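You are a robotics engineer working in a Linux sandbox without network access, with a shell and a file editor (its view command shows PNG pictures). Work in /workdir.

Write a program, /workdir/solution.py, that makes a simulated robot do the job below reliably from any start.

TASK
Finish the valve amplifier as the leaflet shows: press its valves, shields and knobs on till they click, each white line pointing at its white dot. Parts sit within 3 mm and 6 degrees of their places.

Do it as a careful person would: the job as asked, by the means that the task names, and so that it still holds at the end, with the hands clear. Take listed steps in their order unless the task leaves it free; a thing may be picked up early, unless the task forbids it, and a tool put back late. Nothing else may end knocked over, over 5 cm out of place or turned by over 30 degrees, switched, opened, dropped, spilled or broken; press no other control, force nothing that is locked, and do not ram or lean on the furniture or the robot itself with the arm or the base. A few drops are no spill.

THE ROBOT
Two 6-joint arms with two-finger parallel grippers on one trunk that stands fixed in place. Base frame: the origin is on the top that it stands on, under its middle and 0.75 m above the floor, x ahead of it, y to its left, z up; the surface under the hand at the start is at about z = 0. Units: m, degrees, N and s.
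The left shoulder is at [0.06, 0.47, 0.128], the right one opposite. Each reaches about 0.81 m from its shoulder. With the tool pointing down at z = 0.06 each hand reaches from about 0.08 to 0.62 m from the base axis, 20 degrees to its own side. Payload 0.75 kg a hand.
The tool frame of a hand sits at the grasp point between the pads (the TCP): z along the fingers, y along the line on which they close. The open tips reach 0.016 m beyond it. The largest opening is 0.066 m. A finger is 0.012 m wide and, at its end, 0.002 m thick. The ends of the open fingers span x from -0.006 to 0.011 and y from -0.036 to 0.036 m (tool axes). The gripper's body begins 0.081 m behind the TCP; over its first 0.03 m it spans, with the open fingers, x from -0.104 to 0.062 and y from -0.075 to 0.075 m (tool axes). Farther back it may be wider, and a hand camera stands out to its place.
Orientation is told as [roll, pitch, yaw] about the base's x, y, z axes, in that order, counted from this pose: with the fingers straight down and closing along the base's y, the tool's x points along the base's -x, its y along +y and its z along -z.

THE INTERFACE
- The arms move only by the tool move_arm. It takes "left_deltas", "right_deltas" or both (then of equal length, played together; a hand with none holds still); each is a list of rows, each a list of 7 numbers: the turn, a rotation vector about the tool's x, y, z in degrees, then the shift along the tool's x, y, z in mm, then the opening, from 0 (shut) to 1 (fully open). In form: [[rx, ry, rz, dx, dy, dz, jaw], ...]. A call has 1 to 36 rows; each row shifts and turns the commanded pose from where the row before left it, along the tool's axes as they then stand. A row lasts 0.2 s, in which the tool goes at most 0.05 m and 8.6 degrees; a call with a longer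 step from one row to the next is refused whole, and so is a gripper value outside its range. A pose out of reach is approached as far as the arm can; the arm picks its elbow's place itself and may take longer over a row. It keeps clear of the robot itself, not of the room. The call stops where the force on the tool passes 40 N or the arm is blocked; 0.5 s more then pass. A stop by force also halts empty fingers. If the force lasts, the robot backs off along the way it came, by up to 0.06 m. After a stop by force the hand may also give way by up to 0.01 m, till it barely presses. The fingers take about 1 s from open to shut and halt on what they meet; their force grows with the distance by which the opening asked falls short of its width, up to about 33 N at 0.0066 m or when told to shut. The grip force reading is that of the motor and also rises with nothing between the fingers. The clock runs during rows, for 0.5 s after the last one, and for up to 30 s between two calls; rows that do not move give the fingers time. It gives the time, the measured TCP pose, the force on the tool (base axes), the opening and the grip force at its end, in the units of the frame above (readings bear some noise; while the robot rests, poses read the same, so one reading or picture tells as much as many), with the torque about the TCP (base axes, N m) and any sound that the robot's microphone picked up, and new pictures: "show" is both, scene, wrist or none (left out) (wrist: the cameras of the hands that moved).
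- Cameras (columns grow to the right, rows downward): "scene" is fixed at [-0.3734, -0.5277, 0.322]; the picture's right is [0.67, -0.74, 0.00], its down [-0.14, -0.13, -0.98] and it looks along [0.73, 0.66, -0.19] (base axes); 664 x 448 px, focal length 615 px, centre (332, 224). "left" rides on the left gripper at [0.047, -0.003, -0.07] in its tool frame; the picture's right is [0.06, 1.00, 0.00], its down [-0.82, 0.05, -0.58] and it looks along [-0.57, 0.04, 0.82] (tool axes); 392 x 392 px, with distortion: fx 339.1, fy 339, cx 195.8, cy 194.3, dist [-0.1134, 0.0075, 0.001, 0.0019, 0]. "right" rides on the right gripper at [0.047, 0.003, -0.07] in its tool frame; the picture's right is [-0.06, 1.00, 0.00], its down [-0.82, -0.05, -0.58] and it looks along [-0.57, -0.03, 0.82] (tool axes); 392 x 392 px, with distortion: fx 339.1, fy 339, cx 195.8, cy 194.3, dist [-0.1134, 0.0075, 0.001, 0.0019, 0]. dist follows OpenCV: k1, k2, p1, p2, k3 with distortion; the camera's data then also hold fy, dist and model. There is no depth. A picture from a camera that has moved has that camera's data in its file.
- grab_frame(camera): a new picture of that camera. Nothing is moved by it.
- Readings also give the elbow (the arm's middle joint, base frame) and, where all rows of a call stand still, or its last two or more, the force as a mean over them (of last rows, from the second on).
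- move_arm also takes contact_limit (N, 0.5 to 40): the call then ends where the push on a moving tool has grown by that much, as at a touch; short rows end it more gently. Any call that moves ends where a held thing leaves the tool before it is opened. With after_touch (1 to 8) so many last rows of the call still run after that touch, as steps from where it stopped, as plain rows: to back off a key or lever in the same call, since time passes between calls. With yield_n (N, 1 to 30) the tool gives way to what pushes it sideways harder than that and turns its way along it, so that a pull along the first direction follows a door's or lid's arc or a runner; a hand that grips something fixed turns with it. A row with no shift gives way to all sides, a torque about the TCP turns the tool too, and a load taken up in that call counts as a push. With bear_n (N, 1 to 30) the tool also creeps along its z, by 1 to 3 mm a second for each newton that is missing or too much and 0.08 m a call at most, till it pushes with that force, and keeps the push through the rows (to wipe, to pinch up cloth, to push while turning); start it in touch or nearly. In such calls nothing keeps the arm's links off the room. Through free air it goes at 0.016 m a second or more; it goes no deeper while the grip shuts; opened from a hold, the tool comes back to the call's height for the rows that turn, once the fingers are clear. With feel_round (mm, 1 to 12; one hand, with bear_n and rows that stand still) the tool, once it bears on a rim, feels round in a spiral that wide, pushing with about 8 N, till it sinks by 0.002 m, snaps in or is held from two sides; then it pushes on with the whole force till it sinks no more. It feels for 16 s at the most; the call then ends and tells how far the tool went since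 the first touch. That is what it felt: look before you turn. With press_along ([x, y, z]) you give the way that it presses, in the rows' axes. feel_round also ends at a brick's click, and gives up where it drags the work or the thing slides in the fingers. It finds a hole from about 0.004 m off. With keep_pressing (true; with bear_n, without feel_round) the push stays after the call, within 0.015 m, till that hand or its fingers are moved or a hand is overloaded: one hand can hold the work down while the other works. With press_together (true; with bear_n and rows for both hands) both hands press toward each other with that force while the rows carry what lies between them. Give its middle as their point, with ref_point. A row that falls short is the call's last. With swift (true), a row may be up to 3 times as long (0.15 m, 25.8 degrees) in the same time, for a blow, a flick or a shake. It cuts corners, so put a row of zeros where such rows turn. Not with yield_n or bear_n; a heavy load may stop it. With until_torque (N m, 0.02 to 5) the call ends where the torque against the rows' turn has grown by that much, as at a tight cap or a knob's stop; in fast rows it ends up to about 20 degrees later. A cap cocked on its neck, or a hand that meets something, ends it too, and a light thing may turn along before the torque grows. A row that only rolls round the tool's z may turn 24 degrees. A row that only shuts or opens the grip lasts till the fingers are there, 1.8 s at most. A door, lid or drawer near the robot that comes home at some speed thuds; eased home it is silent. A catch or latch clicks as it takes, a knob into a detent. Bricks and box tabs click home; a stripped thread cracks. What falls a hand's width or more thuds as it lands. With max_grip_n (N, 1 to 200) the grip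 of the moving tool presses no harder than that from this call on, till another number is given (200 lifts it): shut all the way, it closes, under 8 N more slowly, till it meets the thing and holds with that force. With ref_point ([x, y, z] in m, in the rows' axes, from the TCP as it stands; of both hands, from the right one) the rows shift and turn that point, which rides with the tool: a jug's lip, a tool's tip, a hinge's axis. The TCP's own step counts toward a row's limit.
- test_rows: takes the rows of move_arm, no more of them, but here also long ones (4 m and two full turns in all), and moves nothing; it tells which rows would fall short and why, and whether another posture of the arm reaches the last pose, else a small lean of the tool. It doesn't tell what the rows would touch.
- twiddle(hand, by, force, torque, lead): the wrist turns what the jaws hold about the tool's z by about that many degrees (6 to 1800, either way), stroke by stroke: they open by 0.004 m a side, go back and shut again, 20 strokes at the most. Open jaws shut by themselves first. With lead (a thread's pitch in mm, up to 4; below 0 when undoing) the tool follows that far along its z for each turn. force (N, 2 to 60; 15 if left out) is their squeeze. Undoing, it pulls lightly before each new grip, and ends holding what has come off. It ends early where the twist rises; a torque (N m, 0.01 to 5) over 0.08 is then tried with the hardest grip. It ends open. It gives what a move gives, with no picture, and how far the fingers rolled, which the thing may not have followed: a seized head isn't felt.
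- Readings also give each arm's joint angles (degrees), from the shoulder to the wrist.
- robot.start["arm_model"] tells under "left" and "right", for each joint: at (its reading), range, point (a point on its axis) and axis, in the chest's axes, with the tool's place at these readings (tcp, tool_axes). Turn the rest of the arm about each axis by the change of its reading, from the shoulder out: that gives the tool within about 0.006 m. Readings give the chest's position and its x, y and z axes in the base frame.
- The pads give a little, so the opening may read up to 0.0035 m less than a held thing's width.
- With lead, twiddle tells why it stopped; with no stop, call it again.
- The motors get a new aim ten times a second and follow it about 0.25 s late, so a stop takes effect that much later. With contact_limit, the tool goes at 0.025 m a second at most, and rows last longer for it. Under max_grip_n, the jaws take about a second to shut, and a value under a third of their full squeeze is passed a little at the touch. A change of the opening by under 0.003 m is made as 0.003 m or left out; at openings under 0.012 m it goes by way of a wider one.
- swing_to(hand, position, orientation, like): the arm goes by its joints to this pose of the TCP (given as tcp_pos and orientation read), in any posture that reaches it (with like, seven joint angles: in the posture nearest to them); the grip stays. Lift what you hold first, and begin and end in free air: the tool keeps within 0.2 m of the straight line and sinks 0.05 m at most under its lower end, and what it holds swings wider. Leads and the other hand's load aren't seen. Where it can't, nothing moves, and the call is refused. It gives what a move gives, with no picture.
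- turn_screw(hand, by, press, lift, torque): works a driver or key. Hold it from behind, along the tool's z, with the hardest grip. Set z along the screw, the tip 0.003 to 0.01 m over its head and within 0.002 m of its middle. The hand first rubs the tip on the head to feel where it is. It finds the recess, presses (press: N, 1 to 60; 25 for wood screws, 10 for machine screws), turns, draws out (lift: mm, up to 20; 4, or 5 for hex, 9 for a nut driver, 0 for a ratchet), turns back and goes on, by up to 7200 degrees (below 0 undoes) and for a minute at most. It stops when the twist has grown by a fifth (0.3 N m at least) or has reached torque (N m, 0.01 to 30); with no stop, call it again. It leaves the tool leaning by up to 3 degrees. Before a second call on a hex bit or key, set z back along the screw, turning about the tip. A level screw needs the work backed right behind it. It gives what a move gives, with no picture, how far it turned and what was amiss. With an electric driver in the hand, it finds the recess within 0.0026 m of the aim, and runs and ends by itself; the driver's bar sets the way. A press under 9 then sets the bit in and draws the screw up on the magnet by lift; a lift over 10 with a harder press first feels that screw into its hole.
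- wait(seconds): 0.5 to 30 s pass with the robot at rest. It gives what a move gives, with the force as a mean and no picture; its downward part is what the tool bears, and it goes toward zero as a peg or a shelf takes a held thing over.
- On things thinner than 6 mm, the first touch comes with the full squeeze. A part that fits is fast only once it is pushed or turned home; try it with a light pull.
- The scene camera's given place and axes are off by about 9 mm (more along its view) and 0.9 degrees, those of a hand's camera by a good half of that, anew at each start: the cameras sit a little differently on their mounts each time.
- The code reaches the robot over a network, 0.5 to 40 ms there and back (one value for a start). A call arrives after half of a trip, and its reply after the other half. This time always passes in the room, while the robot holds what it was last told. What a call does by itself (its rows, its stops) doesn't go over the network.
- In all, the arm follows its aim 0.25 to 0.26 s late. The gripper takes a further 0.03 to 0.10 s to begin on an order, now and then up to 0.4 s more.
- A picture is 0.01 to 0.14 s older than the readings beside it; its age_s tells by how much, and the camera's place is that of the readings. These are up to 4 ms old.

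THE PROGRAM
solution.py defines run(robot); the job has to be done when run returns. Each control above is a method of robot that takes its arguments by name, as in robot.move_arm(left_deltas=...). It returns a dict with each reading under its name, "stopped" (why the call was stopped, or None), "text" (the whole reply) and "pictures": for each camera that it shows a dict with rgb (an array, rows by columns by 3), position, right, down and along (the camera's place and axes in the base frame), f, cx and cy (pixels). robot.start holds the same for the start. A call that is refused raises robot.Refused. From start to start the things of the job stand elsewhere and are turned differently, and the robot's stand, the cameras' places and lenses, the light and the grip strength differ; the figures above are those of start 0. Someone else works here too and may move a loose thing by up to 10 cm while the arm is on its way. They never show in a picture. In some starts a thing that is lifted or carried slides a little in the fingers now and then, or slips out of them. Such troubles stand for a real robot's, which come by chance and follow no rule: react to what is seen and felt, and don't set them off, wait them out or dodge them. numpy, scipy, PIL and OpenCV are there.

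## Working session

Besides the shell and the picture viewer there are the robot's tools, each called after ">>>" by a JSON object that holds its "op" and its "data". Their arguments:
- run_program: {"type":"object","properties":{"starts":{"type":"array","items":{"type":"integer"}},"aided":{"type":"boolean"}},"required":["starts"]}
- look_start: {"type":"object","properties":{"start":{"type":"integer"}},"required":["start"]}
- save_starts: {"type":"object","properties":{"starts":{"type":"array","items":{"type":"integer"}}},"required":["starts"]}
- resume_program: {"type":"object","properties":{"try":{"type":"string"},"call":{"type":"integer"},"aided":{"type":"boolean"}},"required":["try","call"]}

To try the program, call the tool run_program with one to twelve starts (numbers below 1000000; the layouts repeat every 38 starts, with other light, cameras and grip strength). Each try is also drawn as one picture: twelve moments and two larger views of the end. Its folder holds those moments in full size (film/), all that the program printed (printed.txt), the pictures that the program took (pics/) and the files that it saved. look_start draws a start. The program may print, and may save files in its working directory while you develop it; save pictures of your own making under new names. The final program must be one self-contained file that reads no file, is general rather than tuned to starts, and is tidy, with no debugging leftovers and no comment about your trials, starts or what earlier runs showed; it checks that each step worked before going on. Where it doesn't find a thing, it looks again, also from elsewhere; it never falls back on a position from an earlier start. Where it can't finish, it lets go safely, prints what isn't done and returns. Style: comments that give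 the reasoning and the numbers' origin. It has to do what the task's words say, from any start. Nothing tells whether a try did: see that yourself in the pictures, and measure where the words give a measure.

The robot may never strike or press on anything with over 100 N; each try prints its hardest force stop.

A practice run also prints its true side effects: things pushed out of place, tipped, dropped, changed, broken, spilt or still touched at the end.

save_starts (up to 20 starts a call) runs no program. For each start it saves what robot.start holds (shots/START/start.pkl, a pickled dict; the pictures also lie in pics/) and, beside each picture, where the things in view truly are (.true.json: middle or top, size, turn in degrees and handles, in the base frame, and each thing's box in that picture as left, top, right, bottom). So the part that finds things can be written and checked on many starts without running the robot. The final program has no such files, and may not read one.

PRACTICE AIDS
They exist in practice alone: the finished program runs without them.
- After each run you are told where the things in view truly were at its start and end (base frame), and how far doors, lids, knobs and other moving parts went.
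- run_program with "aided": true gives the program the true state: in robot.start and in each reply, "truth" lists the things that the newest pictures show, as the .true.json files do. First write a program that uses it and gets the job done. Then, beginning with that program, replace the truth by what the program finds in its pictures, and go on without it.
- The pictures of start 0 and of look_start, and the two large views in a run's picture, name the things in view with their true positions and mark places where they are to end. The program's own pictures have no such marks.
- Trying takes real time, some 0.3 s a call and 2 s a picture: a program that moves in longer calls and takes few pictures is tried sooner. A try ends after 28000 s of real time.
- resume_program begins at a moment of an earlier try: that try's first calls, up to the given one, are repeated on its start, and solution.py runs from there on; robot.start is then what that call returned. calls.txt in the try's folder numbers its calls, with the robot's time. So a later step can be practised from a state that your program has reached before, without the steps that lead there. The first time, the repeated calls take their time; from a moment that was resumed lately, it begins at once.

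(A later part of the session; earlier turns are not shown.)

View /workdir/v/a.png

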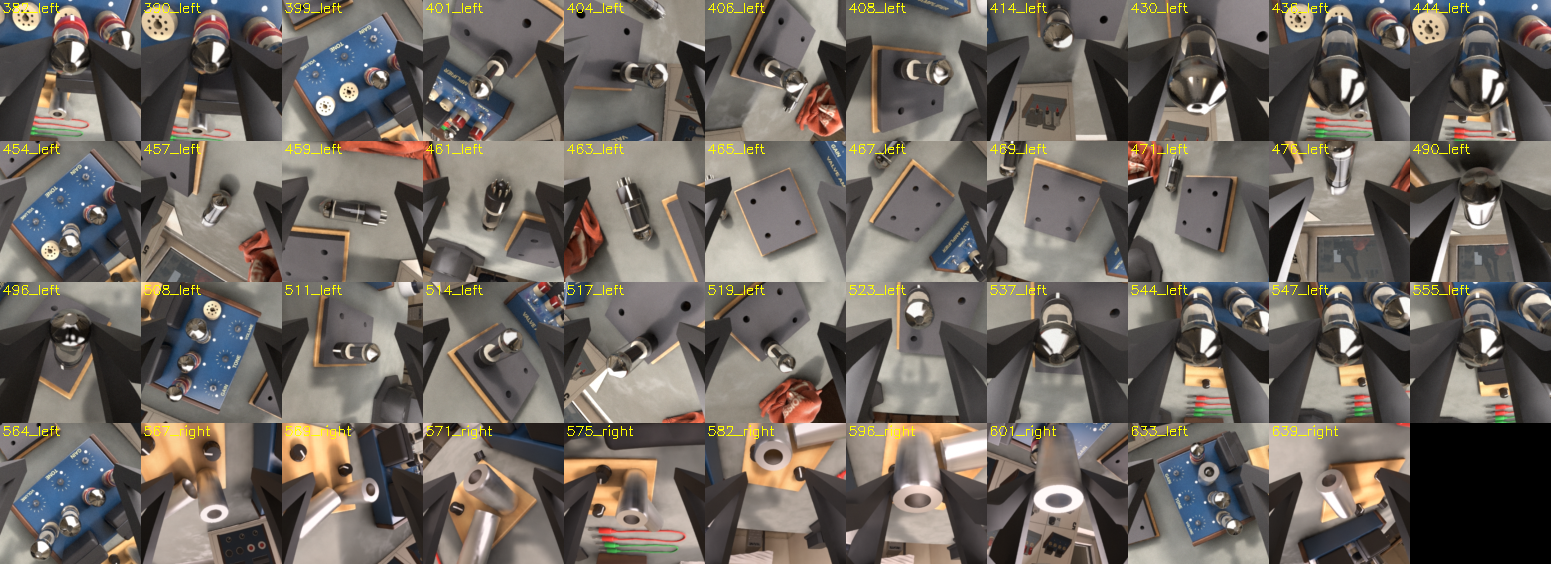

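```bash
cd /workdir && cat mkfinal.sh && wc -l src/*.py && ls runs | tail -5
```

```text
python3 - <<'PY'
import re
s=''.join(open(f).read() for f in sorted(__import__('glob').glob('/workdir/src/*.py')))
s=re.sub(r'    def note\(self, \*things\):  # DEV\n        pass  # DEV\n\n','',s)
s=''.join(l for l in s.splitlines(True) if 'self.note(' not in l and '# DEV' not in l)
open('/workdir/solution.py','w').write(s)
PY
python3 -c "import solution"; wc solution.py
   348 src/a_base.py
   193 src/b_view.py
   240 src/c_world.py
   538 src/d_find.py
   237 src/e_plan.py
   712 src/f_job.py
  2268 total
039_start107
039_start108
039_start109
039_start110
039_start111
```

```bash
cd /workdir && for f in src/*.py; do b=$(basename $f); diff src_039/$b $f; done
```

```text
19a20
> from scipy import ndimage
37a38,52
> class Heap:
>     """Things that are no part of the job, as the cells of a grid that they fill."""
> 
>     CELL = 12 * MM
> 
>     def __init__(self, corner, filled):
>         filled = np.pad(filled, ((0, 0), (0, 0), (0, 20)))
>         self.corner = corner
>         self.gaps = (ndimage.distance_transform_edt(~filled) - ndimage.distance_transform_edt(filled)) * self.CELL
> 
>     def distance(self, points):
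>         indices = (points - self.corner).reshape(-1, 3).T / self.CELL
>         return ndimage.map_coordinates(self.gaps, indices, order=1, mode="nearest").reshape(points.shape[:-1])
> 
> 
47c62
<         self.surveyed = False
---
>         self.heaps, self.surveyed = [], False
97c112
<         unknown = [] if self.surveyed else [Box(Pose(), (-900, -900, 0), (900, 900, 105))]
---
>         unknown = self.heaps if self.surveyed else [Box(Pose(), (-900, -900, 0), (900, 900, 105))]
101,102c116,118
< def room(solids, points, ample=60 * MM):
<     """The distance of each point from the table and from the nearest solid, true up to what is ample."""
---
> def room(solids, points, ample=60 * MM, radii=0):
>     """The distance of each point or ball from the table and from the nearest solid, true up to what is ample.
>     A heap may be cloth that lies right against a part, so to be in one counts only as a tight squeeze."""
105c121
<     least = points[..., 2]
---
>     least = points[..., 2] - radii
108c124,125
<             least = np.minimum(least, solid.distance(points))
---
>             gap = solid.distance(points) - radii
>             least = np.minimum(least, np.maximum(gap, 2 * MM + gap / 15) if isinstance(solid, Heap) else gap)
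315a316,337
> def coloured(views, points):
>     """For each view, whether the points show another hue than the table, which fills most of a camera's pictures."""
>     table = {arm: np.median([view.rgb[::8, ::8] for view in views if view.arm is arm], (0, 1, 2))
>              for arm in {view.arm for view in views}}
>     tints = np.log([(sample(view.rgb, view.project(points)) + 20.0) / (table[view.arm] + 20) for view in views])
>     return np.linalg.norm(tints - tints.mean(-1, keepdims=True), axis=-1) > 0.25
> 
> 
> def find_heaps(evidences, scene):
>     """Space is taken where most views, by two or more, show something other than the table. Views in which
>     a known thing lies in line tell nothing, and lumps of under 40 cells are chance. Views from above can't tell
>     where a heap ends, so it is cut off at the height of the scene's fence."""
>     y, step = scene.amp.p[1], Heap.CELL
>     cells = np.moveaxis(np.mgrid[0.06:0.62:step, y - 0.6:y + 0.6:step, 1.5 * step:80 * MM:step], 0, -1)
>     telling = np.array([evidence.at(evidence.depth * evidence.uncovered(scene.parts), cells)[..., 0] > 8
>                         for evidence in evidences])
>     other = coloured([evidence.view for evidence in evidences], cells)
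>     lumps, _ = ndimage.label((telling & other).sum(0) >= 2 + (telling & ~other).sum(0))
>     filled = (lumps > 0) & (np.bincount(lumps.ravel())[lumps] >= 40)
>     return [Heap(cells[0, 0, 0], filled)] if filled.any() else []
> 
> 
89c89
<         clearance = np.minimum(room(solids, forearm).min(0) - LINK_RADIUS, own_room(arm, q, tools))
---
>         clearance = np.minimum(room(solids, forearm, radii=LINK_RADIUS).min(0), own_room(arm, q, tools))
102,103c102
<             body = room(solids, placed(poses, HAND_BALLS[:, :3]), 40 * MM) - HAND_BALLS[:, 3]
<             least = np.minimum(least, body.min(-1))
---
>             least = np.minimum(least, room(solids, placed(poses, HAND_BALLS[:, :3]), 40 * MM, HAND_BALLS[:, 3]).min(-1))
260c260
<         scene.surveyed = True
---
>         scene.heaps, scene.surveyed = find_heaps(self.evidences(self.overview), scene), True
296,302c296,297
<         votes = np.zeros((2, len(points)))
<         for view in self.overview:
<             uv = view.project(points)
<             tint = np.log(sample(view.rgb, uv) + 20.0) - np.log(np.median(view.rgb[::8, ::8], (0, 1)) + 20)
<             plain = np.linalg.norm(tint - tint.mean(-1, keepdims=True), axis=-1) < 0.25
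<             votes += view.inside(uv) * np.array([plain, ~plain])
<         return np.all(votes[0] > votes[1])
---
>         shown = np.array([view.inside(view.project(points)) for view in self.overview])
>         return np.all(2 * (shown & coloured(self.overview, points)).sum(0) < shown.sum(0))
308c303
<         screens = self.scene.boxes() + [other.solid() for other in others]
---
>         screens = self.scene.boxes() + self.scene.heaps + [other.solid() for other in others]
```

```bash
cd /workdir && sh mkfinal.sh && grep -n "note\|DEV" solution.py; awk 'length>120' solution.py | wc -l
```

```text
  2254  15114 114355 solution.py
0
```

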